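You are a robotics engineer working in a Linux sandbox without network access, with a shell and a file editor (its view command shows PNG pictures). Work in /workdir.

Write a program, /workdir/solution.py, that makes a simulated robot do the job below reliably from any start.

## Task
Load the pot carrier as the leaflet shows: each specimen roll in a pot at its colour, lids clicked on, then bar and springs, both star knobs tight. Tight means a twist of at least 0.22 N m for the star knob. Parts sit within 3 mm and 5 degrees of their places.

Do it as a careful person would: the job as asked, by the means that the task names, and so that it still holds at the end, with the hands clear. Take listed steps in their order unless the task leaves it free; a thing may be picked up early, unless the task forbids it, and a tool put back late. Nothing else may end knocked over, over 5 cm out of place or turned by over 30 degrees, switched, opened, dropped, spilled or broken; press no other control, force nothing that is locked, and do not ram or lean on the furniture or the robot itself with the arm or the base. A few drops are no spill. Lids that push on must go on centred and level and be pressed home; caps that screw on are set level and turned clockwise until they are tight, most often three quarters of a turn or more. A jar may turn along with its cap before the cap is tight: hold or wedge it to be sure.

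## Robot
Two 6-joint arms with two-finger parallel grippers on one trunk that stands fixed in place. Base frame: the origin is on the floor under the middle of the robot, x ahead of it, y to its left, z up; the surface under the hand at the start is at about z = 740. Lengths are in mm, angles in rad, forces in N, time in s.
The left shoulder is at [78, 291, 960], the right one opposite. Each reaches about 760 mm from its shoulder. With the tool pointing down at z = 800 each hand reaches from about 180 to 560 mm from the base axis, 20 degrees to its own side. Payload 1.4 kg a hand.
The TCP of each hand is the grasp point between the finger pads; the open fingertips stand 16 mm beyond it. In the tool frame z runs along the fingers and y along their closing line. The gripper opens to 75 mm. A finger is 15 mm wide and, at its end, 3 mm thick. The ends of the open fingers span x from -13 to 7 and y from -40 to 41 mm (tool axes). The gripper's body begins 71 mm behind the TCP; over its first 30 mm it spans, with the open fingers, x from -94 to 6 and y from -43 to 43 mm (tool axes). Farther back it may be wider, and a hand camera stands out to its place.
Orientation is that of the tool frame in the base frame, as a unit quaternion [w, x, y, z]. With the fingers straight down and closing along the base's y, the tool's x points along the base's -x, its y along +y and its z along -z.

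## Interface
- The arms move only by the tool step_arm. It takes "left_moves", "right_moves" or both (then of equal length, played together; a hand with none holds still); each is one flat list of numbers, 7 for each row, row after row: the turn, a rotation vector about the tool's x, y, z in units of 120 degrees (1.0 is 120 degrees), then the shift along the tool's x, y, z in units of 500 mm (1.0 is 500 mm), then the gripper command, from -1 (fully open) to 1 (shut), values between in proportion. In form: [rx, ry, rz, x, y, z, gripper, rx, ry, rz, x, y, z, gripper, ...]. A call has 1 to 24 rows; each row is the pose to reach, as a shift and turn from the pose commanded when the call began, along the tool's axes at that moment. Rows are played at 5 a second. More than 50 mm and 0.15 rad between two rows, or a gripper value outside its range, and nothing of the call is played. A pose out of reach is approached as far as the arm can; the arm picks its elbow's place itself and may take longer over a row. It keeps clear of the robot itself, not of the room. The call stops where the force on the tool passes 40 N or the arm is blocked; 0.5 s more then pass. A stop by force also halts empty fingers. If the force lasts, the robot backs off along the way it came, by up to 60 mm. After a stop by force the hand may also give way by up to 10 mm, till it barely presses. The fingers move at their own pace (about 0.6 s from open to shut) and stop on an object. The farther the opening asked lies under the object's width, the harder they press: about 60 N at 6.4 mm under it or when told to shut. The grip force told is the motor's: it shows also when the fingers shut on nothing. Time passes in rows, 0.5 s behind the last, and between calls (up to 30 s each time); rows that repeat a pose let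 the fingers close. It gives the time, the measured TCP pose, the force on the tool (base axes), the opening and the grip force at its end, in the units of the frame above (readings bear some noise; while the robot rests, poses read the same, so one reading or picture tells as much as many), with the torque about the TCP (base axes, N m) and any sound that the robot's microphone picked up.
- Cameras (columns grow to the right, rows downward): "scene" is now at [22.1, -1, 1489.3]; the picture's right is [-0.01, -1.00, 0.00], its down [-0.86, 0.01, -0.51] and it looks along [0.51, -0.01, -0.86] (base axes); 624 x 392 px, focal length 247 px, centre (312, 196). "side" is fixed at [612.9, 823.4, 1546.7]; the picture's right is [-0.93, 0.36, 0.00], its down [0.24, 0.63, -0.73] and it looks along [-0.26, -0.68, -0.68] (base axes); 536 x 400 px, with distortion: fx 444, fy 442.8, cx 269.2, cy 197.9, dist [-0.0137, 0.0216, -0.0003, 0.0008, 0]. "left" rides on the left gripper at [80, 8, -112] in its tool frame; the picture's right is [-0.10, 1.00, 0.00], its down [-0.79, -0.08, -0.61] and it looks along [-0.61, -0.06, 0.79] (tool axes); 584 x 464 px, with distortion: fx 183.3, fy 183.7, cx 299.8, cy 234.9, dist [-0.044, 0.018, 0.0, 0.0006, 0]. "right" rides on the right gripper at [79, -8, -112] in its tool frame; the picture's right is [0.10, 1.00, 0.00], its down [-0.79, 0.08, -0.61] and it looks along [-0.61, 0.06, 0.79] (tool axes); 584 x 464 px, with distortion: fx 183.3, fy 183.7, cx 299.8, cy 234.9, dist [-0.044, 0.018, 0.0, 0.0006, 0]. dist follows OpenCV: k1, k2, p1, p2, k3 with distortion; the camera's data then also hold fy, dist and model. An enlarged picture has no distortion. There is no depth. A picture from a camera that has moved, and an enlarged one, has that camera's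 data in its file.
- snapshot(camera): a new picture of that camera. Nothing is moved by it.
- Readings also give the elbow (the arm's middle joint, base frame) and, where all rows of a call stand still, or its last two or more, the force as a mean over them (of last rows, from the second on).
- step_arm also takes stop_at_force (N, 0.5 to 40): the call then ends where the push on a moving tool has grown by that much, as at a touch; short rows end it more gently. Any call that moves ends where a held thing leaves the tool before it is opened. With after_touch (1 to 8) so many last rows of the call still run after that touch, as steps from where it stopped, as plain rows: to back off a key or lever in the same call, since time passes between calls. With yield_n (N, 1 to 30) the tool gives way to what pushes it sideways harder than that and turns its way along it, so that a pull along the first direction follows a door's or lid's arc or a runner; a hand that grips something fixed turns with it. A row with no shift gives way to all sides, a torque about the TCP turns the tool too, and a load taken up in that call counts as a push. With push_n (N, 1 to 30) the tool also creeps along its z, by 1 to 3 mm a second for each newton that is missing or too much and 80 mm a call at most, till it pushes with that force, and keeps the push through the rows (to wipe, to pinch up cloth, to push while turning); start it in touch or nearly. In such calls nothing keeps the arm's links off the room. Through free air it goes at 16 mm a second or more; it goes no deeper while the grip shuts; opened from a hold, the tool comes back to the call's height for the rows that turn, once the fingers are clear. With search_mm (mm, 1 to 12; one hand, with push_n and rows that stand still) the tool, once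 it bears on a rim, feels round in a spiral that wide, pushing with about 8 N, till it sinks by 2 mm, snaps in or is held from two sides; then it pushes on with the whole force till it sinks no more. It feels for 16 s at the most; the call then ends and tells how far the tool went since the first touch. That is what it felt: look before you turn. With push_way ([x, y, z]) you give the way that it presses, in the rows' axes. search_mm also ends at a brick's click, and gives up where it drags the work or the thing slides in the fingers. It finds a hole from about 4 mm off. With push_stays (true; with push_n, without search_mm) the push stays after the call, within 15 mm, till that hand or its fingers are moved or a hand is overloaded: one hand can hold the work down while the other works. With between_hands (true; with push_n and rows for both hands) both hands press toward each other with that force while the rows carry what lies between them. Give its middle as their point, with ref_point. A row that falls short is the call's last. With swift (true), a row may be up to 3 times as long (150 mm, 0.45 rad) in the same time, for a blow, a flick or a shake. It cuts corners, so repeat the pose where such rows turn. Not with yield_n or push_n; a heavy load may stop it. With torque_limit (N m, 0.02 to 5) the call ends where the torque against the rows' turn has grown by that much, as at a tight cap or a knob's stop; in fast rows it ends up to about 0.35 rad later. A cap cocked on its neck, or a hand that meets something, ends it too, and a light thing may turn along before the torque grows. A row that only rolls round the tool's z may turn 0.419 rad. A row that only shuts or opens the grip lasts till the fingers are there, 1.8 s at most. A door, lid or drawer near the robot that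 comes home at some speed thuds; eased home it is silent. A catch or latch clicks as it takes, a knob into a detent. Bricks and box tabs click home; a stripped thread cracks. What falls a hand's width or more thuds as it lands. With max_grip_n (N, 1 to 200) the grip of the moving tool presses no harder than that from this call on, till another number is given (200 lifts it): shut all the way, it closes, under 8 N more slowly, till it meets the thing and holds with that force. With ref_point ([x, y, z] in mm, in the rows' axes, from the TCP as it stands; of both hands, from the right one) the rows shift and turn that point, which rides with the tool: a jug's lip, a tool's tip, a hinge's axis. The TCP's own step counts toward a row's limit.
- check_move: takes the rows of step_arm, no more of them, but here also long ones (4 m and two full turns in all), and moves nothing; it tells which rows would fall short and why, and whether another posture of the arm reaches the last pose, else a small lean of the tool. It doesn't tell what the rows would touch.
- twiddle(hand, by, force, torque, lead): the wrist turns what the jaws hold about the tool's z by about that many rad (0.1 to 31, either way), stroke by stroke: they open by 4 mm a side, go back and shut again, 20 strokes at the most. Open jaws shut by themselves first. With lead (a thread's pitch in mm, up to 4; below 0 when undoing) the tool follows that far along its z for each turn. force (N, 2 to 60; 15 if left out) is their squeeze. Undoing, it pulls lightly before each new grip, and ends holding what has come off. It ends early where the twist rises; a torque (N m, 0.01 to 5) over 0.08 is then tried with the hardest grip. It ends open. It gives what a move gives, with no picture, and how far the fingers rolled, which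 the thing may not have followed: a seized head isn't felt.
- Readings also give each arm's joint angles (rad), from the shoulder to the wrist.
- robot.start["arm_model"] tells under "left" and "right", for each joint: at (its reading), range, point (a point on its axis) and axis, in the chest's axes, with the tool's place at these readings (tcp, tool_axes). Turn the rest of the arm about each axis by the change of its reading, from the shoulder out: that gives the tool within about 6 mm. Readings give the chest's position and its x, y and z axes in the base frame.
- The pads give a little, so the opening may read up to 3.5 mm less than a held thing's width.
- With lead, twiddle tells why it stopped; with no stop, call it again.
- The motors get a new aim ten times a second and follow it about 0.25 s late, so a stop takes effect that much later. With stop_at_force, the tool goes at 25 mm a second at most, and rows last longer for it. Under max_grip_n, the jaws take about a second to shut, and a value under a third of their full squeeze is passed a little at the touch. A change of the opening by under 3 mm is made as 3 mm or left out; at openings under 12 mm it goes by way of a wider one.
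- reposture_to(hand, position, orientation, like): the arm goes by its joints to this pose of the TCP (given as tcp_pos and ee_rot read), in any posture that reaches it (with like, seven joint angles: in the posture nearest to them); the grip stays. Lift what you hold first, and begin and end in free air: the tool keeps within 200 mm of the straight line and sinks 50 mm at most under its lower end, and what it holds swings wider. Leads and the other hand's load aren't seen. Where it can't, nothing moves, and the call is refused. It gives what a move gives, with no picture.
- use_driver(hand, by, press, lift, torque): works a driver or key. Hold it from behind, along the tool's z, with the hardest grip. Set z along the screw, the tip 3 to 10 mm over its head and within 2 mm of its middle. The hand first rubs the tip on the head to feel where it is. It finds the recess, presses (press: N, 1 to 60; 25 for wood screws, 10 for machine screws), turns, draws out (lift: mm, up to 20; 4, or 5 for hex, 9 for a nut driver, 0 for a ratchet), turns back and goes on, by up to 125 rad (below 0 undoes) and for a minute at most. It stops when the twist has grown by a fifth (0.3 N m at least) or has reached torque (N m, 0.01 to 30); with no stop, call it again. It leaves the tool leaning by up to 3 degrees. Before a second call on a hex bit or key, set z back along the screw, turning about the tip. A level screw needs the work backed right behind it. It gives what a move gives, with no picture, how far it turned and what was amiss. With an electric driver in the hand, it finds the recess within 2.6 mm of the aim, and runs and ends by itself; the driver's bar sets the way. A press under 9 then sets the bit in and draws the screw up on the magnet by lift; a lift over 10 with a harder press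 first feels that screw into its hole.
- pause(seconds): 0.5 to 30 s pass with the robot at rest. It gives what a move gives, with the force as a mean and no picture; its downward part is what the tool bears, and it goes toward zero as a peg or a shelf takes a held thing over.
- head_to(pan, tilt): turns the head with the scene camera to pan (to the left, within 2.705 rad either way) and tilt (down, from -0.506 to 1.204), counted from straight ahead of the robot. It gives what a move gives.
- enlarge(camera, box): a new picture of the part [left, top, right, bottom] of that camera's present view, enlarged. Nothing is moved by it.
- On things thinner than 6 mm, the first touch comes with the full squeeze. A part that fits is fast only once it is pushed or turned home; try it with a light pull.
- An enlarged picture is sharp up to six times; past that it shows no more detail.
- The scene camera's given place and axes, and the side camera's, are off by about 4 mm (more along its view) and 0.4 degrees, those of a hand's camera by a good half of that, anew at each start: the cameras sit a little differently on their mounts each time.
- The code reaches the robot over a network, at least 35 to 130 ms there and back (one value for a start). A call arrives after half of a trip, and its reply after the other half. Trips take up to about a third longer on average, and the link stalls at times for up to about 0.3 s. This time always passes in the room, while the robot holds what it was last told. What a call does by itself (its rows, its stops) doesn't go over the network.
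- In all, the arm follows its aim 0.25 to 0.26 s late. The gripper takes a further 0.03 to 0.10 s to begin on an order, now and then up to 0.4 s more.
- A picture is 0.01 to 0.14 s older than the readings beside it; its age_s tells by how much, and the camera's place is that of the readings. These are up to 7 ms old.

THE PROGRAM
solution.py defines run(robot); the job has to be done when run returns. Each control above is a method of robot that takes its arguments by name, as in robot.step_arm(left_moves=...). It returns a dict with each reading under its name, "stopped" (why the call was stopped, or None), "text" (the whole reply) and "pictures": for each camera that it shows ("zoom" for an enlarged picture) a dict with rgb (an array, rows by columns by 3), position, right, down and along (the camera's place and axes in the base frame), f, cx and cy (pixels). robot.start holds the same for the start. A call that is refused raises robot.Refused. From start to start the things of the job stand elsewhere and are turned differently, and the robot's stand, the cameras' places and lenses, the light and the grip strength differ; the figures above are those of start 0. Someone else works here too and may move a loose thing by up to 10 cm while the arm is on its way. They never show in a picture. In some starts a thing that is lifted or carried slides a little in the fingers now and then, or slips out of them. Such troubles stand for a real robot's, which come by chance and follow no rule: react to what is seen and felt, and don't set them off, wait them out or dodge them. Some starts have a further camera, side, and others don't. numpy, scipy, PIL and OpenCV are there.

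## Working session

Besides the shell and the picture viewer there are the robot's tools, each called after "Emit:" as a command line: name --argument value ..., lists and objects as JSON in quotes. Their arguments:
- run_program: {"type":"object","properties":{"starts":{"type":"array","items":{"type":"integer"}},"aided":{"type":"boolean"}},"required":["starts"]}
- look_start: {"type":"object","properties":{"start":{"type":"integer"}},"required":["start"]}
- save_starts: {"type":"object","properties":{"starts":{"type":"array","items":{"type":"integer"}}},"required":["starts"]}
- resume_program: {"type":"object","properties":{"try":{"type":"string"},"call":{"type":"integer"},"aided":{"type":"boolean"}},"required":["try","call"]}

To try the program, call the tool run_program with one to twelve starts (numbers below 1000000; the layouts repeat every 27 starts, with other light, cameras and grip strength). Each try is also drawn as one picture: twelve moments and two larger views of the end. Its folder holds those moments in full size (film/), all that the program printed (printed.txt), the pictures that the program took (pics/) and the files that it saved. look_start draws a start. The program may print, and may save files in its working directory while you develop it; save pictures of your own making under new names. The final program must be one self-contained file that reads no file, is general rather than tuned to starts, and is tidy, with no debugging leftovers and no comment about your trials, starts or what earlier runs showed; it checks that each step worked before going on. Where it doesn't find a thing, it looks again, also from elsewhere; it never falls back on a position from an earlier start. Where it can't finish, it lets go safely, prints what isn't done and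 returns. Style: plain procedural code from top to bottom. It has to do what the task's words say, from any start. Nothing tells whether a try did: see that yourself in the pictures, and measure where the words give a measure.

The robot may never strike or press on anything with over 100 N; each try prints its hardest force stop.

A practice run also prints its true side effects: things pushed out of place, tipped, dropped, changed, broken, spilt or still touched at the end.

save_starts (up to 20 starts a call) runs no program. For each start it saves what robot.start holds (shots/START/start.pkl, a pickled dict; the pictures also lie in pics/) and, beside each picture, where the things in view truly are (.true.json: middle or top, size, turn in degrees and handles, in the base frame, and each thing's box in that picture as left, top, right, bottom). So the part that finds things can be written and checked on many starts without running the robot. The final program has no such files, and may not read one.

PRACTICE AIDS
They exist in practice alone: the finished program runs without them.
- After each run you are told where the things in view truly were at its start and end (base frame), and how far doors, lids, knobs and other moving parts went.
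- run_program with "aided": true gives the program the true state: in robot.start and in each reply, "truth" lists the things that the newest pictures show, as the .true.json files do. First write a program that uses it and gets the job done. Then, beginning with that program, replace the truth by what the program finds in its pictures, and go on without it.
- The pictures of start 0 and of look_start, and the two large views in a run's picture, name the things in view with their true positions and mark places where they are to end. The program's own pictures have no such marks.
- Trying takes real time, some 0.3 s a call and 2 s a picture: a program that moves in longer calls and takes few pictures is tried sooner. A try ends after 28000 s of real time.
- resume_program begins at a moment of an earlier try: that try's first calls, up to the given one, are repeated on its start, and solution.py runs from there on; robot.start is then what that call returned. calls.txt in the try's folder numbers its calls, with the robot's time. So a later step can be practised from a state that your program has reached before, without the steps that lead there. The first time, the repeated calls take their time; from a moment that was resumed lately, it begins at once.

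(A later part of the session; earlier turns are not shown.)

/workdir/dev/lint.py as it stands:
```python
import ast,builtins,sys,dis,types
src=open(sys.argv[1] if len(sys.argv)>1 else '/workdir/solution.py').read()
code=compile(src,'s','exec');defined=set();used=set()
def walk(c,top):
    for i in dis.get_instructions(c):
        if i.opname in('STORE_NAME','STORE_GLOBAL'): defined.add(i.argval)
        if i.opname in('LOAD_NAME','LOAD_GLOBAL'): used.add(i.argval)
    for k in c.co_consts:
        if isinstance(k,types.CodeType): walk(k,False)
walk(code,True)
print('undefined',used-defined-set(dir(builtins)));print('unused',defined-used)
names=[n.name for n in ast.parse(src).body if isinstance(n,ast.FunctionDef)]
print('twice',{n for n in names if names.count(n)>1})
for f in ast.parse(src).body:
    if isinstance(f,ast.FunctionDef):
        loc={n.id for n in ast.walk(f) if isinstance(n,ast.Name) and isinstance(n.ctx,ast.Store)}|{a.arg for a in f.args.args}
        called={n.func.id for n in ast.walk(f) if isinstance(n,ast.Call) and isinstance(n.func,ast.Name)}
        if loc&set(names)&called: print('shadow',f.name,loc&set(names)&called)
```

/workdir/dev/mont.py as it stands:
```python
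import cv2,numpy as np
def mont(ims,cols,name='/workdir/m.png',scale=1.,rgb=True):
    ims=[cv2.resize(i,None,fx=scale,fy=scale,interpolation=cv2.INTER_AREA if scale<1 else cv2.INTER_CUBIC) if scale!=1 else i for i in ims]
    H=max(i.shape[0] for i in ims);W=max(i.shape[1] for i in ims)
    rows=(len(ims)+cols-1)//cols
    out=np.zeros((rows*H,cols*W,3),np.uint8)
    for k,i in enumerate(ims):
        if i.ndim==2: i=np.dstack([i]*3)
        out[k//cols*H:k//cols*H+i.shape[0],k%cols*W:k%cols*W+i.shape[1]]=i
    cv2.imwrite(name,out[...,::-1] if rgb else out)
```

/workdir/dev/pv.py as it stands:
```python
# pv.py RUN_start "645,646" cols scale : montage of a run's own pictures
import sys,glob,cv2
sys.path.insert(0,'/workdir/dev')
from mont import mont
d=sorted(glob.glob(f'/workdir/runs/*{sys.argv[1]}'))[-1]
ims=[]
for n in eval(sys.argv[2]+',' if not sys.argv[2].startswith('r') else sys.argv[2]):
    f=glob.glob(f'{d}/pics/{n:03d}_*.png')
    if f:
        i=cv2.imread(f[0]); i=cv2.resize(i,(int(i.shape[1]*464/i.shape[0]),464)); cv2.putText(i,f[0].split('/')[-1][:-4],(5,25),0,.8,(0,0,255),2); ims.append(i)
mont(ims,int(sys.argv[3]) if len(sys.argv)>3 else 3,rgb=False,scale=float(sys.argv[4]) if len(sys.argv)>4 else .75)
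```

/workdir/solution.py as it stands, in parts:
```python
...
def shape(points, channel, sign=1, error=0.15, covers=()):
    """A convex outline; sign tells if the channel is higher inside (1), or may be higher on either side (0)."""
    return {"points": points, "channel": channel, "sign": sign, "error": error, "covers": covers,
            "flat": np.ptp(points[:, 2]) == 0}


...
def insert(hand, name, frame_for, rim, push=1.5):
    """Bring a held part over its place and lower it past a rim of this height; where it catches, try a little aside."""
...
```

View /workdir/m.png

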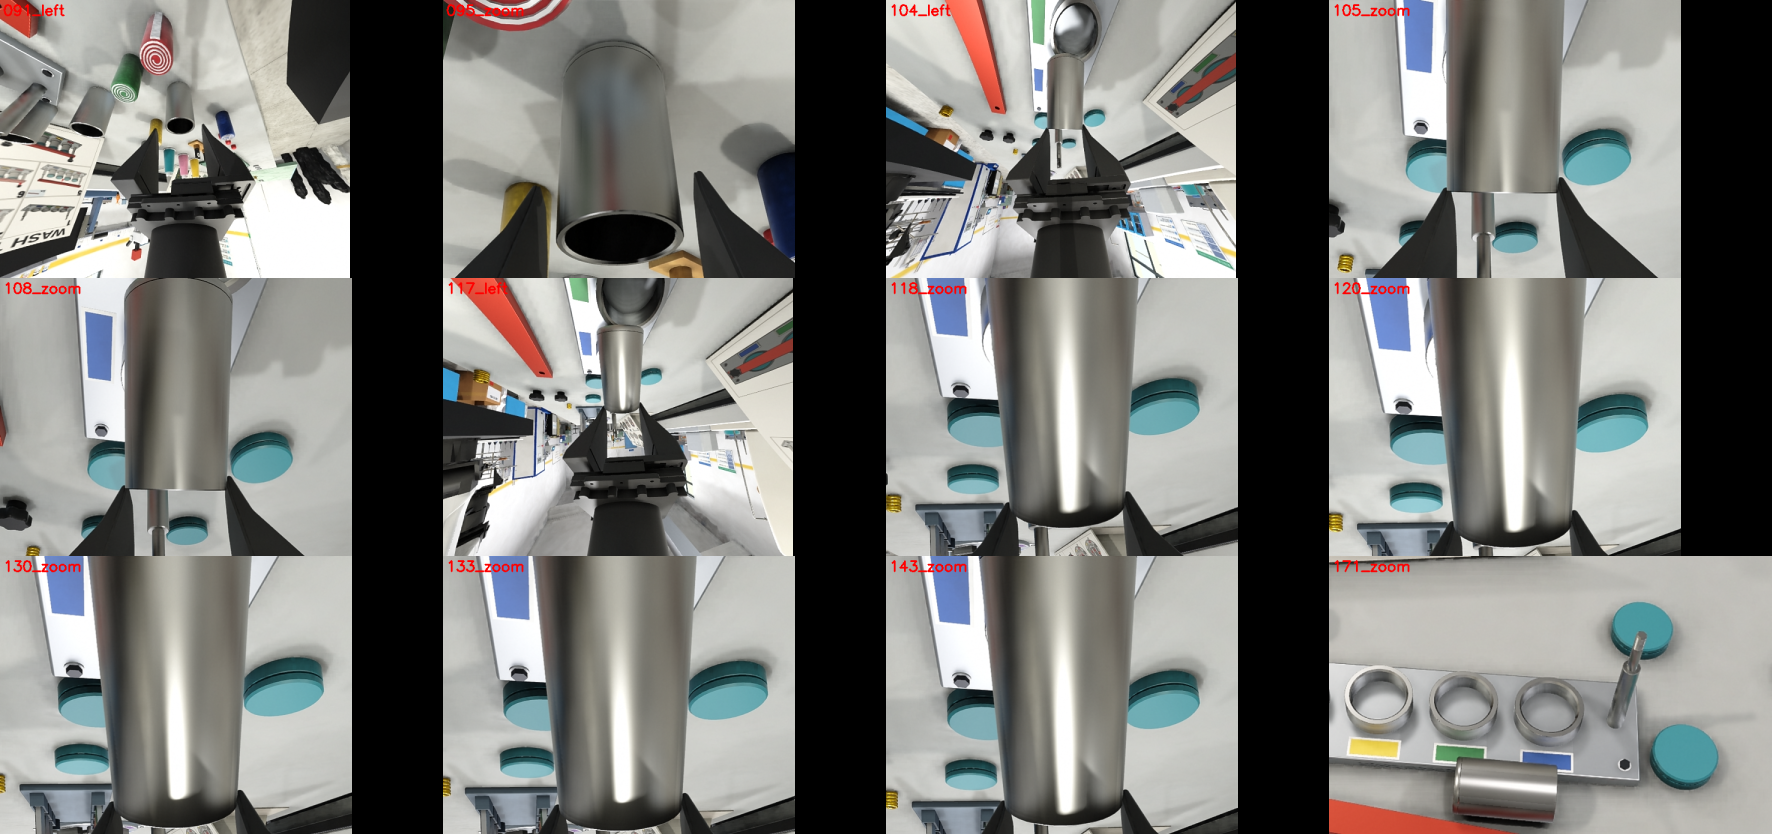

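```bash
cd /workdir && python3 dev/pv.py 046_start285 "23,26,82,91,173,176,183,188,192,225,230,275" 4 0.6; cat src/h_handle.py | sed -n 1,215p
```

```text
# ----------------------------------------------------------------------------
# Taking a part, setting it down, pressing and turning it
# ----------------------------------------------------------------------------

ASIDE = np.vstack([np.zeros((2, 3)), circle(1.2, 0, count=6)[[0, 3, 1, 4, 2, 5]], circle(2.3, 0, count=8)[[0, 4, 2, 6, 1, 5, 3, 7]]])
SLIDING = np.array([0.3, 0.05, 0.8, 0, 0.015, 0])  # how a part may shift in the fingers
SLIPS = {  # how far (mm) it may slide at once, and by what angles (degrees) it may swing
    "pot": (18, (8, 16, 25, 35)), "roll": (18, (8, 16, 25)), "lid": (8, (8,)),
    "spring": (8, (8, 16)), "knob": (8, (8,)), "bar": (8, (2, 4, 7, 11)),
}
TIGHT = 0.5  # N m as read, which leaves more than the 0.22 asked for after the joints' friction


def look_at(hand, name, *places):
    """Look at a part, and at further places, from a hand; returns the pictures, and how well the part shows in them."""
    radius, height = SIZE[things[name]["kind"]]
    ends = [apply(where(name), [0, 0, z]) for z in (0, height)]
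    views, support = look(hand, [*ends, *places], 120 if name == "bar" else radius + 16)
    return views, support[name]


def look_from_head_at(name):
    return look_from_head([middle_of(name)], 190 if name == "bar" else 80)[1][name]


def expect(hand, name):
    """Look at a part, and break off if it has got away; a loose one that is hidden now has to have been inspected."""
    support = look_at(hand, name)[1]
    if name in loose() and support[0] < 0.25:
        support = look_from_head_at(name)
    if name in loose() and not (shows(support) and (support[0] > 0.2 or was_inspected(name))):
        lose(name)
    require(name in things and shows(support), f"the {name} is not where it was")


def check_side(hand, name):
    """Break off if a lid lies the other way up than believed; its hollow side shows a dark wall inside the far rim."""
    view = picture(hand, box_around(picture(hand), [middle_of(name)], 45))
    camera = camera_frame(view)[0]
    top = on_bench(middle_of(name), np.arctan2(*(middle_of(name) - camera[:3, 3])[1::-1])) @ shift(z=middle_of(name)[2] + 8 - TABLE)
    arcs = np.array([circle(radius, 0)[np.arange(-7, 8)] for radius in (19.5, 21, 24, 25)])
    light = 1 - sample_at(channel(view, "dark"), to_pixels(view, apply(inverse(camera) @ top, arcs)))
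    ratio = np.median(light[:2].sum(0) / light[2:].sum(0))
    if DEBUG: log('   side', round(ratio, 2))
    if (ratio < 0.68) != (tilt_of(name) > 90):
        put(name, None, where(name) @ pose(turn(0, np.pi), SIZE["lid"][1] * UP), ON_TABLE)
        raise RuntimeError(f"the {name} lies the other way up")


def come_over(hand, name, tool_for, opening):
    """Bring the hand above a pose and then to it, looking at the part each time."""
    use(hand)
    arms[hand]["asked"] = opening
    lowest = apply(tool_for(), hand_points(hand, opening))[:, 2].min()
    travel(hand, lifted(hand, tool_for(), max(TABLE + 100 - lowest, 25)))
    if name in loose():
        unsettle(name, 2)
    expect(hand, name)
    watch_bench()
    slide(hand, tool_for(), 12)
    expect(hand, name)


def take_hold(hand, name):
    """Note that a part now rides in a hand: midway between the pads, and square to them."""
    tool, kind = where(hand), things[name]["kind"]
    across = tool[:3, 1]
    along = unit(np.cross(across, where(name)[:3, 2]))
    axes = np.array([along, across, np.cross(along, across)]).T
    pads = apply(tool, [0, 0, PAD])
    frame = pose(axes, pads + axes @ (axes.T @ (where(name)[:3, 3] - pads) * [1, 0, 1]))
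    if not is_raised(name):
        things[name]["home"] = at_rest(kind, frame)
    put(name, hand, inverse(tool) @ frame, [0.6, 0.7 if kind == "knob" else 0.25, 0.6, 0.006, 0.015, 0.008 * (kind == "bar")])
    arms[hand]["load"] = GRIP[kind][3]


def open_hand(hand, opening):
    """Stop bearing and pushing, then open."""
    arms[hand]["load"] = 0.0
    drive(hand, [arms[hand]["goal"]], free=False)
    set_grip(hand, opening)


def let_go(hand, name, parent, frame, sigmas):
    """Open the hand and draw it back, and note where the part is left; fingers that have lost it may be inside it, and open less."""
    open_hand(hand, GRIP[things[name]["kind"]][1] if holds(hand, name) else arms[hand]["opening"] + 10)
    put(name, parent, inverse(where(parent)) @ frame, sigmas)
    slide(hand, where(hand) @ shift(z=-BACK_OFF))


def pick(hand, name, tool_for):
    """Take a part off the bench; the hold counts as failed until the part has got where it is to go."""
    kind = things[name]["kind"]
    failed_holds.setdefault(name, []).append(tool_for())
    come_over(hand, name, lambda: tool_for() @ shift(z=-BACK_OFF), GRIP[kind][1])
    if kind == "lid" and lies_flat(name):
        check_side(hand, name)
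    settle(hand, tool_for() @ shift(z=-(16 if kind == "bar" else BACK_OFF)), 0.7 if kind == "bar" else 2.0)
    slide(hand, tool_for(), free=False)
    require(miss(hand, tool_for()) < 7, f"the fingers did not get round the {name}")
    look_at(hand, name)
    if kind != "bar":
        settle(hand, tool_for(), 1.0)
    set_grip(hand, 0, max_grip_n=GRIP[kind][2])
    require(holds(hand, name), f"the fingers missed the {name}")
    take_hold(hand, name)
    slide(hand, shift(z=14) @ where(hand), 4)
    require(holds(hand, name), f"the {name} slipped out of the hand")
    if DEBUG: sabotage(hand, name)


def carrying(hand, name, frame):
    """The tool pose that puts the held part at a pose."""
    return frame @ inverse(where(name)) @ where(hand)


def yaw_prices(hand, name, place, rise):
    """Yaws at which a held round part could be stood at a place, and their prices."""
    offsets = np.radians(np.arange(-108, 109, 6))
    yaws = bearing(hand, place) + offsets
    tools = [carrying(hand, name, pose(turn(2, yaw), place + 2 * UP)) for yaw in yaws]
    prices = grip_prices(hand, relief(), tools, GRIP[things[name]["kind"]][1], rise - 2) + 0.25 * offsets**2
    if DEBUG: log('   yaw', round(np.degrees(offsets[prices.argmin()])), round(prices.min(), 2))
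    require(np.isfinite(prices.min()), f"the {name} cannot be set down as it is held")
    return yaws, prices


def plan_return(hand, name):
    """A pose on the bench to leave a held part in: where it was taken, or elsewhere if it lies too differently in the fingers now."""
    kind, maps, frames = things[name]["kind"], relief(), [things[name]["home"]]
    if kind != "bar":
        frames += [resting(kind, place, bearing(hand, place) + yaw, tilt) for place in stopovers(maps, kind, [hand])
                   for yaw in np.radians(range(0, 360, 30)) for tilt in (0, 90)]
    prices = grip_prices(hand, maps, [carrying(hand, name, frame) for frame in frames], GRIP[kind][1], 12)
    prices[1:] += [2 + 6 * (frame[2, 2] < 0.9) + np.linalg.norm(frame[:2, 3] - where(name)[:2, 3]) / 200 for frame in frames[1:]]
    return frames[prices.argmin()]


def slips(hand, name):
    """The moves, in its own frame, by which a held part may have slid along its axis and swung about the pads."""
    pads = shift(*apply(inverse(where(name)) @ where(hand), [0, 0, PAD]) * [1, 0, 1])
    farthest, swings = SLIPS[things[name]["kind"]]
    return [pads @ pose(turn(1, swing)) @ inverse(pads) @ shift(z=-length)
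            for swing in np.radians([0, *swings, *np.negative(swings)]) for length in np.arange(-3.5, farthest, 3.5)]


def look_at_held(hand, name, place):
    """See how a part lies in the fingers, and the place where it is to go; of the long bar, the head sees the ends."""
    for _ in range(3):
        if not holds(hand, name):
            return
        loosen(name, SLIDING / 2)
        views, support = look_at(hand, name, place)
        if name == "bar":
            views, supports = zip(*[look_from_head([apply(where("carrier"), [0.6 * x, -20, 110])], 110) for x in POST_X])
            support = np.min([support[name] for support in supports], 0)
        if DEBUG: log('   in hand', np.round(support, 2), value(name)[:3], np.degrees(value(name)[3:]))
        if support[1] > 0.8 or not refit(views, name, slips(hand, name), [1.0, 0.1, 1.5, 0.003, 0.02 if name == "bar" else 0.05, 0]):
            return


def line_up(hand, name, frame_for, height):
    """Hold a part at this height over its place, judged by looking at both."""
    tool_for = lambda: carrying(hand, name, shift(z=height) @ frame_for())
    for _ in range(3):
        if np.linalg.norm(vector_of(where(hand)[:3, :3].T @ tool_for()[:3, :3])) > 0.12:
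            price = grip_prices(hand, relief(), [carrying(hand, name, frame_for())], GRIP[things[name]["kind"]][1], height)[0]
            require(price < 6, f"the {name} has swung too far in the fingers")
        settle(hand, tool_for())
        look_at_held(hand, name, apply(frame_for(), [0, 0, height]))
        if miss(hand, tool_for()) < 1.5:
            break


def bring_over(hand, name, frame_for, height):
    """Carry a held part to this height over its place."""
    carry(hand, lifted(hand, carrying(hand, name, shift(z=height) @ frame_for()), 16))
    loosen(name, SLIDING)
    look_at_held(hand, name, apply(frame_for(), [0, 0, height]))
    require(holds(hand, name), f"the {name} slipped out of the hand")


def height_over(name, frame):
    """How far a part is above a pose; of the bar, its higher end."""
    ends = block(POST_X if name == "bar" else [0], [0], [0])
    return np.max(apply(where(name), ends)[:, 2] - apply(frame, ends)[:, 2])


def insert(hand, name, frame_for, rim, push=1.5):
    """Bring a held part over its place and lower it past a rim of this height; where it catches, try a little aside."""
    bring_over(hand, name, frame_for, rim + 4)
    for number, aside in enumerate(ASIDE):
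        if number % 4 == 0 or number == 1:
            line_up(hand, name, frame_for, rim + 4)
        tool = shift(*aside) @ carrying(hand, name, frame_for())
        settle(hand, shift(z=rim + 4) @ tool, 0.6)
        if not holds(hand, name):
            return  # it has slipped out right over its place; a look will tell whether it went in
        slide(hand, shift(z=rim - 8) @ tool, 3, free=False)
        if DEBUG: log('   peck', number, rim, (where(name) - frame_for())[:3, 3])
        if height_over(name, frame_for()) < rim - 2.5:
            slide(hand, tool, 4, free=False)
            drive(hand, [arms[hand]["goal"]], free=False, push=push)
            if DEBUG: log('   down', (where(name) - frame_for())[:3, 3])
            down = height_over(name, frame_for()) < (2.5 if rim < 10 else 4)
            if down and name == "bar":  # with one end on top of a post it swings in the fingers, which they do not feel
                look_at_held(hand, name, frame_for()[:3, 3])
                down = height_over(name, frame_for()) < 7
            if (down and np.linalg.norm((where(name) - frame_for())[:2, 3]) < 6) or not holds(hand, name):
                return
        slide(hand, shift(z=rim + 4) @ tool, 4, free=False)
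    raise RuntimeError(f"the {name} does not go in")
```

View /workdir/m.png

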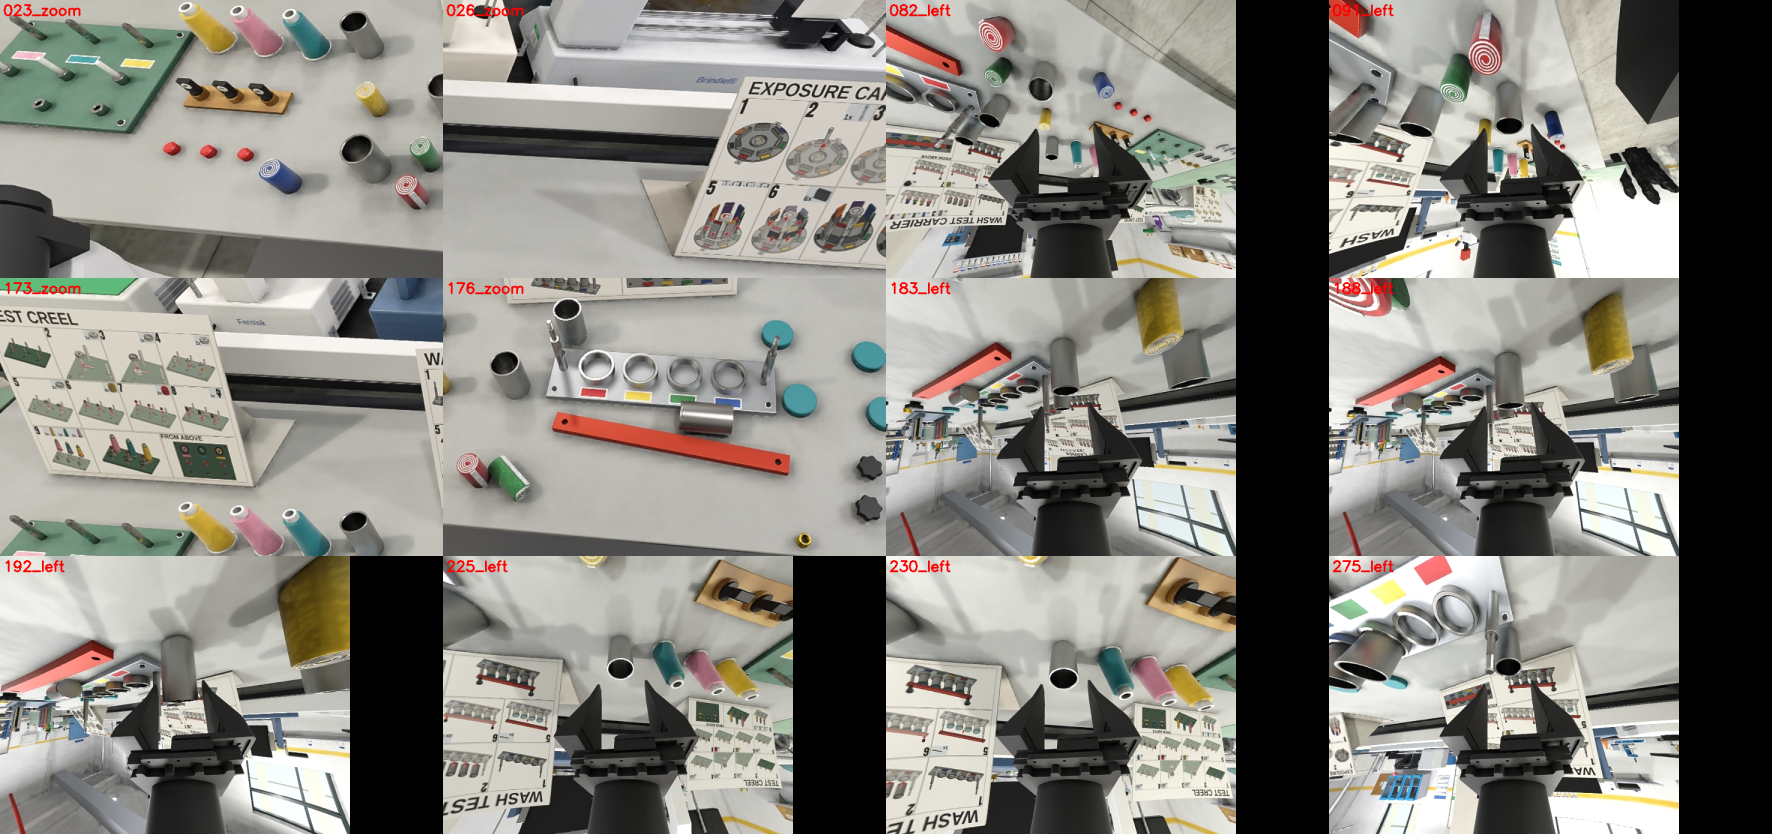

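```bash
cd /workdir && sed -n 1,330p src/e_plan.py
```

```text
# ----------------------------------------------------------------------------
# Planning: which hand takes a part how, and by which way it travels
# ----------------------------------------------------------------------------

MARGINS = (2, 4.5, 8, 14)  # clearances (mm) that are told apart
CROWDING = (np.inf, 3.0, 1.0, 0.3, 12.0)  # price of coming nearer than each; the last is for touching clutter
PAD = 10.0  # parts are held this far beyond the TCP
BACK_OFF = 42.0  # the open hand comes and goes by this much along its fingers
GRIP = {  # height of the pads on the part, opening of the hand, squeeze (N), mass (kg)
    "pot": (62.0, 60.0, 45, 0.16), "roll": (55.0, 46.0, 15, 0.005), "lid": (10.5, 67.0, 30, 0.02),
    "spring": (13.5, 32.0, 15, 0.008), "knob": (18.5, 50.0, 50, 0.015), "bar": (10.0, 40.0, 60, 0.38),
}
NEIGHBOURING = 100.0  # a part within this distance of another may keep the fingers from it
OUTWARD, ANY_LEAN = range(0, 80, 5), range(-50, 80, 5)  # degrees by which the fingers may lean away from the robot
FINGERTIP = block((-7, 6), (-3, 3), [16.5])
WRIST_MOTOR = np.vstack([circle(33, x, count=12)[:, ::-1] for x in (40, 60, 80, 98)])  # in the frame of the link that bears it
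KEEP_OUT = ((-200, -436, 0), (166, 436, 132))  # the robot's own platform, and the space under it

failed_holds = {}  # per part: the tool poses with which handling it went wrong


def note_clutter(heights):
    """Keep a map of foreign things for each margin; what has not been seen may hide something as high as a pot."""
    room["posts"] = apply(where("carrier"), block(POST_X, [0], [POST_TOP]))
    fine = cv2.resize(np.nan_to_num(heights, nan=SIZE["pot"][1]).astype(np.uint8), None, fx=CELL, fy=CELL, interpolation=cv2.INTER_NEAREST)
    room["clutter"] = np.array([np.zeros_like(fine)] + [cv2.dilate(fine, np.ones((2 * int(margin) + 5,) * 2, np.uint8))
                                                        for margin in MARGINS[1:]] + [cv2.dilate(fine, np.ones((5, 5), np.uint8))])


def relief(*without, with_pots=False):
    """Height maps (1 mm cells) of all that stands on the bench, one for each margin; with_pots counts the rings as filled."""
    maps = room["clutter"].copy()
    solids = [(shift(z=TABLE), KEEP_OUT)]
    solids += [(where("carrier"), (x, 0, SIZE["lid"][0], PLATE_TOP, BAR_SEAT)) for x in RING_X if with_pots]
    solids += [(where(name), solid) for name in things if name not in without and things[name]["parent"] not in SIDE
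               for solid in things[name]["solids"]]
    for layer, margin in zip(maps, MARGINS):
        drawn = np.zeros_like(layer)
        for corners in sorted((apply(frame, corners_of(solid, margin)) for frame, solid in solids), key=lambda c: c[:, 2].max()):
            hull = cv2.convexHull((8 * (corners[:, :2] - BENCH[0, 0]))[:, ::-1].round().astype(np.int32))
            cv2.fillConvexPoly(drawn, hull, int(np.clip(round(corners[:, 2].max() - TABLE), 0, 255)), shift=3)
        np.maximum(layer, drawn, out=layer)
    return maps


def skin(low, high, spacing):
    """Points on the faces of a box."""
    points = block(*[np.linspace(a, b, int(np.ceil((b - a) / spacing)) + 1) for a, b in zip(low, high)])
    return points[np.any(np.isclose(points, low) | np.isclose(points, high), 1)]


def hand_points(hand, opening):
    """Points on the fingers, and on the body, wrist and camera of a hand, in its tool frame."""
    finger = []
    for z in (16, 11, 6, 0, -7, -14, -22, -30, -38, -46, -52, -62):
        low, high, thick = (np.interp(-z, -FINGER[:, 0], FINGER[:, column]) for column in (1, 2, 3))
        ring = skin((low, 0, z - 1), (high, thick, z + 1), 7 if z > -25 else 11)
        finger.append(ring[np.isclose(ring[:, 2], z + 1) & (np.isclose(ring[:, 0], low) | np.isclose(ring[:, 0], high)
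                                                            | np.isclose(ring[:, 1], 0) | np.isclose(ring[:, 1], thick))] - UP)
    finger = np.vstack(finger) + [0, opening / 2, 0]
    lens = np.array([89, 9 * SIDE[hand], -127])
    wrist = np.vstack([circle(radius, z, -44, count=14) for radius, z in
                       ((33, -100), (33, -120), (48, -140), (50, -166), (45, -195), (45, -222), (45, -250))])
    stalk = np.vstack([skin(place - 9, place + 9, 18) for place in np.linspace([-5, 0, -135], lens, 6)])
    body = np.vstack([skin((-96, -45, -88), (8, 45, -60), 14), skin(lens - 17, lens + 17, 9), stalk, wrist])
    return np.vstack([finger, finger * [1, -1, 1], body])


def held_points(hand):
    """Points on whatever a hand holds, in its tool frame; a tall part counts as longer, for it may slide down."""
    points = [np.zeros((0, 3))]
    for name, thing in things.items():
        if thing["parent"] == hand and thing["kind"] in SIZE:
            radius, height = SIZE[thing["kind"]]
            foot = -8 if height > 30 else 0
            rings = [(r, z) for r in np.arange(radius, 0, -7) for z in (foot, height)] + [(radius, z) for z in np.arange(foot + 10, height, 10)]
            surface = (skin(*thing["solids"][0], 7) if thing["kind"] == "bar"
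                       else np.vstack([circle(r, z, count=int(r) + 1) for r, z in rings]))
            points.append(apply(inverse(where(hand)) @ where(name), surface))
    return np.vstack(points)


def cells_under(maps, points):
    """Where these points lie in a flattened height map."""
    rows, columns = (np.clip(points[..., axis] - BENCH[0, 0, axis] + 0.5, 0, maps.shape[axis + 1] - 1).astype(np.int32) for axis in (0, 1))
    return rows * maps.shape[2] + columns


def crowding(maps, tools, points):
    """For each tool pose, the price of how near these points on the tool come to other things."""
    tools, price = np.asarray(tools, np.float32), np.zeros(len(tools))
    placed = points.astype(np.float32) @ tools[:, :3, :3].transpose(0, 2, 1) + tools[:, None, :3, 3]
    cells = cells_under(maps, placed)
    for layer, charge in zip(maps, CROWDING):
        hit = np.any(layer.ravel()[cells] > np.minimum(placed[..., 2] - TABLE, 255), 1)
        price[hit] = np.maximum(price[hit], charge)
    return price


def wrist_frames(hand, tools):
    """For these tool poses, the frames of the link before the hand: x along the axis of the joint between them, z up the link."""
    wrist, along = tools[..., :3, :] @ [-44, 0, -166, 1], tools[..., :3, 2]
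    across = np.cross(UP, unit((wrist - shoulder(hand)) * [1, 1, 0]))
    axis = unit(np.cross(along, across))
    return np.stack([axis, across, np.cross(axis, across), wrist], -1)


def arm_crowding(hand, maps, tools, points):
    """The price of how near points on a tool, or the motor that stands out from its wrist, come to other things."""
    return np.maximum(crowding(maps, tools, points), crowding(maps, wrist_frames(hand, tools), WRIST_MOTOR))


def elbow_room(hand, tools):
    """How much nearer (mm) the hand may come to the arm's own shoulder in these poses, and the wrist to the thin posts."""
    places = tools[..., :2, :] @ [[0, 89], [0, 0], [0, -127], [1, 1]] - shoulder(hand)[:2, None]
    spare = np.min(np.linalg.norm(places, axis=-2) - (148, 108))
    if "posts" in room and np.min(tools[..., 2, :] @ [-44, 0, -166, 1]) < TABLE + POST_TOP + 100:
        (axis, across, up, wrist), along = np.moveaxis(wrist_frames(hand, tools), -1, 0), tools[..., :3, 2]
        forearm = [74 * up + length * np.cross(UP, across) for length in (0, 35, 70)]
        spine = wrist + np.array([50 * along, 25 * along, 70 * axis, 35 * axis, 0 * up, 37 * up, *forearm])
        gaps = np.maximum(spine[..., None, :] - room["posts"], [-np.inf, -np.inf, 0])
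        spare = min(spare, np.linalg.norm(gaps, axis=-1).min() - 38)
    return spare


def strain(hand, tool):
    """Price of a tool pose for the arm: it rises towards the joint stops, the stretched arm and the shoulder."""
    q = joints_for(hand, tool)
    spare = -1 if q is None else joint_room(q - value((hand, "offset")))
    if spare < 0.04 or q[2] < STRAIGHT + 0.16 or elbow_room(hand, tool) < 10:
        return np.inf
    return 4 * max(0.3 - spare, 0) + 4 * max(STRAIGHT + 0.65 - q[2], 0) + 30 * max(STRAIGHT + LEAST_BEND - q[2], 0)


def pinch(point, yaw, lean, cant=0.0):
    """The tool pose that has this point between its pads."""
    return hand_pose(point, yaw, lean, cant) @ shift(z=-PAD)


def grip_prices(hand, maps, tools, opening, rise):
    """Price of coming to each of these poses along the fingers and of leaving it upwards (or the reverse)."""
    ways = np.array([[tool, tool @ shift(z=-BACK_OFF / 3), tool @ shift(z=-BACK_OFF / 1.5), tool @ shift(z=-BACK_OFF),
                      shift(z=rise / 2) @ tool, shift(z=rise) @ tool] for tool in tools])
    price = np.array([strain(hand, way[0]) for way in ways], float)
    for index in np.flatnonzero(np.isfinite(price)):
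        price[index] = max(price[index], strain(hand, ways[index, 3]), strain(hand, ways[index, 5]))
    points = hand_points(hand, opening)
    for stage in range(ways.shape[1]):
        alive = np.flatnonzero(np.isfinite(price))
        if len(alive):
            price[alive] += arm_crowding(hand, maps, ways[alive, stage], points) * (0.5 if stage == 0 else 0.15)
    return price


def grip_pose(kind, frame, yaw, lean):
    """The tool pose for holding a round part: the fingers close square to its axis, and their tips stay off the bench."""
    if abs(frame[2, 2]) < 0.95:
        yaw += wrap(2 * (np.arctan2(frame[1, 2], frame[0, 2]) - yaw)) / 2
    far = max(lean - 0.96, 0) if kind == "pot" and frame[2, 2] > 0.95 else 0  # by the rim, to keep the camera off the bench
    tool = pinch(apply(frame, [0, 0, GRIP[kind][0] + 40 * far]), yaw, lean) @ shift(z=-10 * far)
    return shift(z=max(TABLE + 2.5 - apply(tool, FINGERTIP)[:, 2].min(), 0)) @ tool


def hidden_share(hand, tools, point):
    """For how much of its way down to each of these poses the robot's platform hides a point from a hand's camera."""
    lenses = [apply(shift(z=rise) @ tool @ shift(z=-BACK_OFF), HAND_CAMERA[hand][:3, 3]) for tool in tools for rise in (0, 50)]
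    return ray_hits((PLATFORM.min(0), PLATFORM.max(0)), point, np.array(lenses), 12).reshape(-1, 2).mean(1)


def grips_at(maps, kind, frame, rise, hands=tuple(SIDE), leans=OUTWARD):
    """The ways to hold a round part in a pose: per hand and angle of the part in it, the least price, its yaw and its lean."""
    options, axis = {}, frame[:3, 2]
    for hand in hands:
        ahead = bearing(hand, frame[:3, 3])
        yaws = ahead + np.radians(np.arange(-108, 109, 12)) if abs(axis[2]) > 0.95 else np.arctan2(axis[1], axis[0]) + np.array([0, np.pi])
        for lean in np.radians(leans):
            tools = [grip_pose(kind, frame, yaw, lean) for yaw in yaws]
            prices = grip_prices(hand, maps, tools, GRIP[kind][1], rise) + 2 * hidden_share(hand, tools, frame[:3, 3])
            for yaw, price in zip(yaws, prices + 0.25 * wrap(yaws - ahead) ** 2 + 0.8 * lean**2):
                tilt = np.arctan2(axis @ turn(2, yaw)[:, 0], axis[2]) if axis[2] < 0.95 else 0
                key = hand, 5 * round(np.degrees(wrap(lean + tilt)) / 5)
                if price < options.get(key, (np.inf,))[0]:
                    options[key] = price, yaw, lean
    return options


def mistrust(name, tool):
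    """Extra price of a tool pose that is turned much like one that has failed with this part."""
    return 1.5 * sum(np.trace(tool[:3, :3].T @ other[:3, :3]) > 2.975 for other in failed_holds.get(name, []))


def ways_to_take(name, maps, leans):
    """The ways to hold a round part where it lies; those that have failed before are dearer."""
    kind = things[name]["kind"]
    return {key: (price + mistrust(name, grip_pose(kind, where(name), yaw, lean)), yaw, lean)
            for key, (price, yaw, lean) in grips_at(maps, kind, where(name), 12, leans=leans).items()}


def cheapest(options):
    return min(options.values(), default=(np.inf,))[0]


def best_carry(taking, leaving):
    """The cheapest (price, hand, yaw and lean for taking, yaw and the part's tilt for leaving) that suits both ends."""
    both = [(price + leaving[hand, angle][0], hand, (yaw, lean), (leaving[hand, angle][1], angle - np.degrees(leaving[hand, angle][2])))
            for (hand, angle), (price, yaw, lean) in taking.items() if (hand, angle) in leaving]
    return min(both, default=(np.inf, None, None, None))


def stopovers(maps, kind, hands):
    """A few places among the parts, handy for these hands, with room to set down one more."""
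    space = 4 * cv2.distanceTransform((maps[1:].max(0)[::4, ::4] == 0).astype(np.uint8), cv2.DIST_L2, 5)
    places, chosen = apply(where("carrier"), block(range(-390, 391, 30), range(-180, 61, 30), [0])), []
    free = sample_at(space, (places[:, 1::-1] - BENCH[0, 0, ::-1]) / 4)
    awkward = [sum((distance_from(hand, place) - 400) ** 2 for hand in hands) ** 0.5 for place in places] - 3 * np.minimum(free, 70)
    for index in np.argsort(awkward):
        if free[index] > SIZE[kind][0] + 16 and all(np.linalg.norm(places[index] - other) > 55 for other in chosen):
            chosen.append(places[index])
    return chosen[:6]


def plan_carry(name, goal, rise):
    """How to take a round part towards its goal: price, hand, yaw and lean, and a pose to set it down in on the way (or None)."""
    kind, maps, fallen = things[name]["kind"], relief(name), tilt_of(name) > 18
    leans = ANY_LEAN if fallen else OUTWARD
    taking = ways_to_take(name, maps, leans)
    blindness = 35 if kind == "lid" else 12  # at a great lean the camera sees little of the goal, and a lid only edge on
    leaving = {key: (price + blindness * max(lean - 0.65, 0), yaw, lean)
               for key, (price, yaw, lean) in grips_at(maps, kind, pose(position=goal), rise).items()}
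    plans = [(*best_carry(taking, leaving)[:3], None)]
    if taking and leaving and plans[0][0] > cheapest(taking) + cheapest(leaving) + 3.5:
        hands = {min(taking, key=taking.get)[0], min(leaving, key=leaving.get)[0]}
        for place in stopovers(maps, kind, hands):
            standing = grips_at(maps, kind, resting(kind, place), 12, hands, leans)
            stops = [(standing, best_carry(standing, leaving)[0])]
            for yaw in bearing(min(hands), place) + np.radians(range(0, 360, 90) if fallen else []):
                lying = grips_at(maps, kind, resting(kind, place, yaw, 90), 12, hands, leans)
                stops.append((lying, min(best_carry(lying, leaving)[0], best_carry(lying, standing)[0] + stops[0][1] + 2) + 2))
            for options, onward in stops:
                price, hand, take, leave = best_carry(taking, options)
                plans.append((price + onward + 2, hand, take, leave and resting(kind, place, *leave)))
    return min(plans, key=lambda plan: plan[0])


def plan_aside(name, point):
    """How to move a round part well away from a point: price, hand, yaw and lean, and the pose to set it down in."""
    kind, maps, plans = things[name]["kind"], relief(name), [(np.inf, None, None, None)]
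    taking = ways_to_take(name, maps, ANY_LEAN)
    for place in stopovers(relief(), kind, [nearer_hand(point)]):
        distance = np.linalg.norm((place - point)[:2])
        if distance > NEIGHBOURING + 15:
            price, hand, take, leave = best_carry(taking, grips_at(maps, kind, resting(kind, place), 12))
            plans.append((price + distance / 200, hand, take, leave and resting(kind, place, *leave)))
    return min(plans, key=lambda plan: plan[0])


def lifted(hand, tool, rise, back=0.0):
    """Joint angles for a tool pose raised, and drawn in towards the shoulder by at least this much, to stay in reach."""
    inward = unit((shoulder(hand) - tool[:3, 3])[:2])
    for distance in np.arange(back, 260, 10):
        moved = shift(*(distance * inward), rise) @ tool
        if strain(hand, moved) < 2:
            return joints_for(hand, moved)
    return None


def between(first, second, step):
    """Joint angles on the straight way from first to second, about step mm apart at the hand."""
    count = int(np.ceil(np.linalg.norm((second - first) * [520, 480, 400, 280, 250, 200]) / step)) + 1
    return np.linspace(first, second, count + 1)[1:]


def plan_way(hand, start, goal, opening):
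    """The corners, in joint angles, of a low way between two poses that keeps the hand and its load clear."""
    maps, points = relief(), np.vstack([hand_points(hand, opening), held_points(hand)])
    ends = [tool_pose(hand, q) for q in (start, goal)]
    best = np.inf, None
    least = min(end[2, 3] for end in ends)
    if not arms[hand]["load"]:  # an empty hand passes over any part, wherever that may have got to
        least = max(least, TABLE + 95 - min((points @ end[2, :3]).min() for end in ends))
    for swung, back, level in itertools.product((None, 0, 1), (0, 70, 140), np.arange(least, max(least + 1, 1140), 18)):
        corners = [q if level <= end[2, 3] and not back else lifted(hand, end, max(level - end[2, 3], 0), back)
                   for q, end in zip((start, goal), ends)]
        if any(corner is None for corner in corners):
            continue
        swing = [] if swung is None else [np.r_[corners[1 - swung][0], corners[swung][1:]]]  # in the posture of one end
        corners = [start, corners[0], *swing, corners[1], goal]
        price = level / 2000 + back / 500 + 0.25 * len(swing)
        for number in (*range(1, len(corners) - 1), 0):
            if price < best[0]:
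                way = np.array([tool_pose(hand, q) for q in between(corners[number], corners[number + 1], 9)])
                from_ends = np.min([np.linalg.norm(way[:, :3, 3] - end[:3, 3], axis=1) for end in ends], 0)
                charge = np.minimum(arm_crowding(hand, maps, way, points), 100) * np.clip(from_ends / 30, 0.02, 1)
                price += charge.max() * (4 if 0 < number < len(corners) - 2 else 1) + 50 * (elbow_room(hand, way) < 0)
        best = min(best, (price, corners), key=lambda way: way[0])
    return best


def plan_low_way(hand, goal):
    """Tool poses that carry a load round other things rather than over them, so that it has not far to fall; or None."""
    start, maps = where(hand), relief()
    points, ends = np.vstack([hand_points(hand, arms[hand]["opening"]), held_points(hand)]), np.array([start[:2, 3], goal[:2, 3]])
    first, last = (turn(2, -bearing(hand, end[:3, 3])) @ end[:3, :3] for end in (start, goal))
    twist, tools = vector_of(first.T @ last), []
    places = np.vstack([ends, block(*[np.arange(low - 150, high + 150, 10) for low, high in np.sort(ends, 0).T])])
    for place in places:
        distances = np.linalg.norm(place - ends, axis=1) + 1e-6
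        tool = pose(turn(2, bearing(hand, place)) @ first @ rotation_of(twist * distances[0] / distances.sum()), [*place, 0])
        placed, layer = apply(tool, points), maps[np.searchsorted((10, 20, 35), distances.min())]
        tools.append(shift(z=TABLE + np.max(np.maximum(layer.ravel()[cells_under(maps, placed)], 14) - placed[:, 2])) @ tool)
    levels, depth = np.array(tools)[:, 2, 3], (places - where("carrier")[:2, 3]) @ where("carrier")[:2, 1]
    prices = 1 + (levels - levels.min()) / 10 + 8 * (depth < BENCH_FRONT + 15) + [strain(hand, tool) for tool in tools]
    pairs = KDTree(places).query_pairs(23, output_type="ndarray")
    costs = (np.linalg.norm(places[pairs[:, 0]] - places[pairs[:, 1]], axis=1) + 0.1) * prices[pairs].mean(1)
    totals, onward = dijkstra(csr_matrix((costs, pairs.T), shape=(len(places),) * 2), False, 1, True)
    if not np.isfinite(totals[0]):
        return None
    nodes = [0]
    while nodes[-1] != 1:
        nodes.append(onward[nodes[-1]])
    run = np.r_[0, np.cumsum(np.linalg.norm(np.diff(places[nodes], axis=0), axis=1))]
    needed = np.maximum(levels[nodes], np.r_[start[2, 3], np.zeros(len(nodes) - 2), goal[2, 3]])
    eased = np.max(needed - 1.5 * np.maximum(np.abs(run[:, None] - run) - 24, 0), 1)
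    corners = [start, *[shift(z=level - levels[node]) @ tools[node] for node, level in zip(nodes, eased)], goal]
    way = [tool for pair in zip(corners, corners[1:]) for tool in poses_between(*pair, 12, 0.08)]
    return [*way, goal] if all(np.isfinite(strain(hand, tool)) for tool in way[1:]) else None


def touch_options(maps, point, hands=tuple(SIDE), swings=(0,)):
    """Prices, hands and tool poses for putting the shut fingertips on a point from above."""
```

```bash
cd /workdir && python3 dev/pv.py 046_start285 "310,311,313,314,324,331,332,336" 4 0.6; ls runs/039_start258 | grep -v "^v[0-9]" | head -40 | tr '\n' ' '; grep -n "def resume" -A25 dev/debug.py
```

```text
c014.png c040.png c042.png c044.png c046.png c048.png c280.png calls.txt cp_load_bar0.pkl cp_load_knob-165.pkl cp_load_knob165.pkl cp_load_lid-108.pkl cp_load_lid-36.pkl cp_load_lid108.pkl cp_load_lid36.pkl cp_load_pot-108.pkl cp_load_pot-36.pkl cp_load_pot108.pkl cp_load_pot36.pkl cp_load_roll-108.pkl cp_load_roll108.pkl cp_load_spring-165.pkl cp_load_spring165.pkl cp_seat_bar0.pkl cp_tighten_knob-165.pkl cp_tighten_knob165.pkl f015.jpg f016.jpg f018.jpg f019.jpg f020.jpg f022.jpg f023.jpg f024.jpg f026.jpg f027.jpg f028.jpg f030.jpg f031.jpg f032.jpg 58:def resume(robot): pass
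59-def show_clutter(heights):
60-    im = cv2.applyColorMap(np.nan_to_num(heights).astype(np.uint8), cv2.COLORMAP_JET); im[heights == 0] = 255; im[np.isnan(heights)] = 150
61-    for n in things:
62-        for so in things[n]['solids']: cv2.polylines(im, [cv2.convexHull(((apply(where(n), corners_of(so))[:, :2] - BENCH[0, 0]) / CELL)[:, ::-1].astype(np.int32))], True, (0, 0, 0))
63-    cv2.imwrite('c%03d.png' % COUNT['pic'], im[::-1, ::-1])
```

View /workdir/m.png

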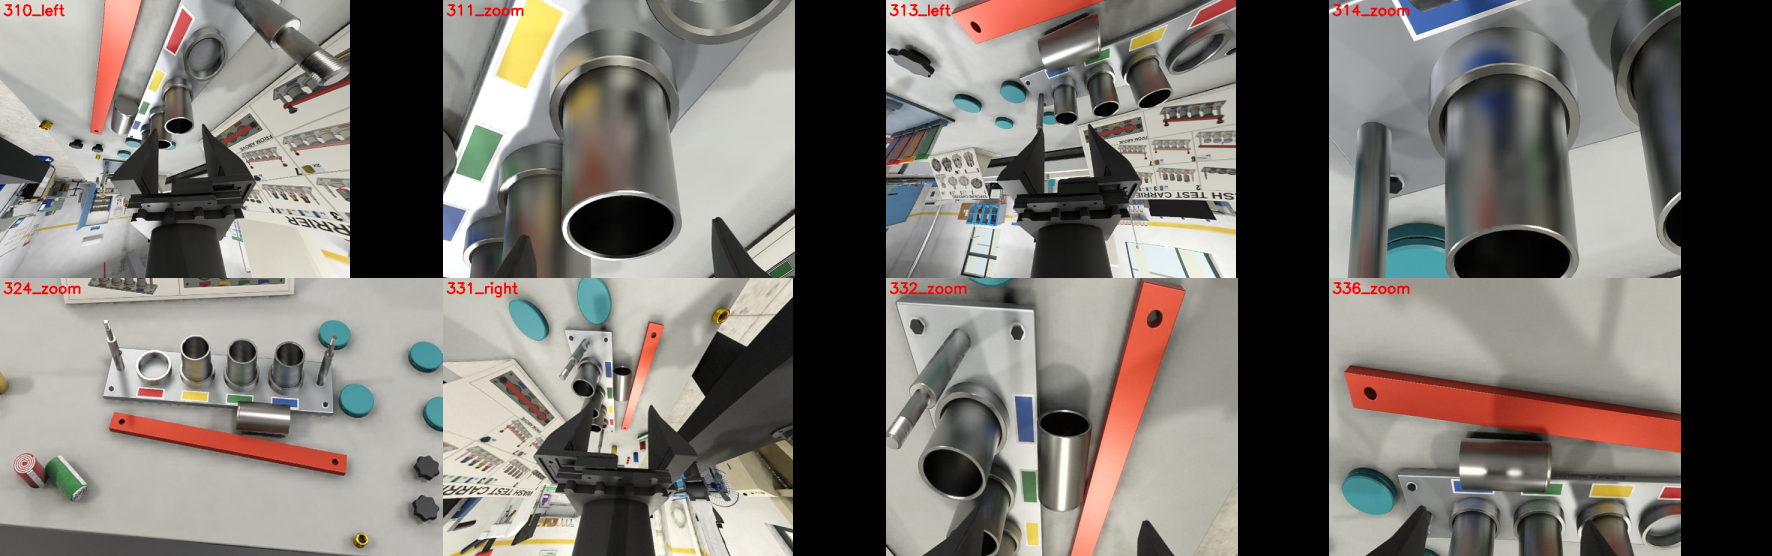

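```bash
cd /workdir && python3 - <<'EOF'
import glob,cv2,sys,re
sys.path.insert(0,'dev')
from mont import mont
ims=[]
for s in range(280,292):
    fs=sorted(glob.glob(f'runs/046_start{s}/pics/*_zoom.png'),key=lambda f:int(f.split('/')[-1].split('_')[0]))
    i=cv2.imread(fs[-1]); i=cv2.resize(i,(int(i.shape[1]*420/i.shape[0]),420)); cv2.putText(i,str(s),(5,30),0,1,(0,0,255),2); ims.append(i)
mont(ims,4,rgb=False,scale=0.9)
EOF
cmp solution.py runs/046_start291/solution.py && echo "solution.py is the version that was tried"
python3 dev/lint.py; grep -nE "DEBUG|open\(|pickle|imread|imwrite|truth|sleep|TODO" solution.py | head; grep -n "print(" solution.py; sed -n 1,22p solution.py
for s in 286 287; do echo == $s; cat runs/046_start$s/printed.txt; done
```

```text
solution.py is the version that was tried
undefined set()
unused {'__doc__', 'run'}
twice set()
2447:    print("Not done: " + "; ".join(undone) if undone else "The carrier is loaded.")
2464:            print("Mishap:", trouble)
2472:        print("Could not clear the hands:", trouble)
"""Load the pot carrier: pots, specimen rolls, lids, clamp bar, springs and star knobs.

Outline models of the parts are fitted to the cameras' pictures, in one estimate with the errors of the
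arms and cameras. Each part is taken, lined up over its place by sight, lowered by feel and then checked.
After a mishap the hands are freed, the bench is surveyed anew and the step is tried again.
"""
import itertools

import cv2
import numpy as np
from scipy.sparse import csr_matrix
from scipy.sparse.csgraph import dijkstra
from scipy.spatial import KDTree
from scipy.spatial.transform import Rotation

cv2.setNumThreads(1)


def require(condition, trouble):
    """Break off the present step unless a condition holds."""
    if not condition:
        raise RuntimeError(trouble)
== 286
Mishap: the left arm was stopped on its way (stopped in row 5 (left hand): the held thing left the tool; the commanded pose is now the measured one)
The carrier is loaded.
== 287
Mishap: the right arm was stopped on its way (stopped in row 8 (right hand): the held thing left the tool; the commanded pose is now the measured one)
The carrier is loaded.
```

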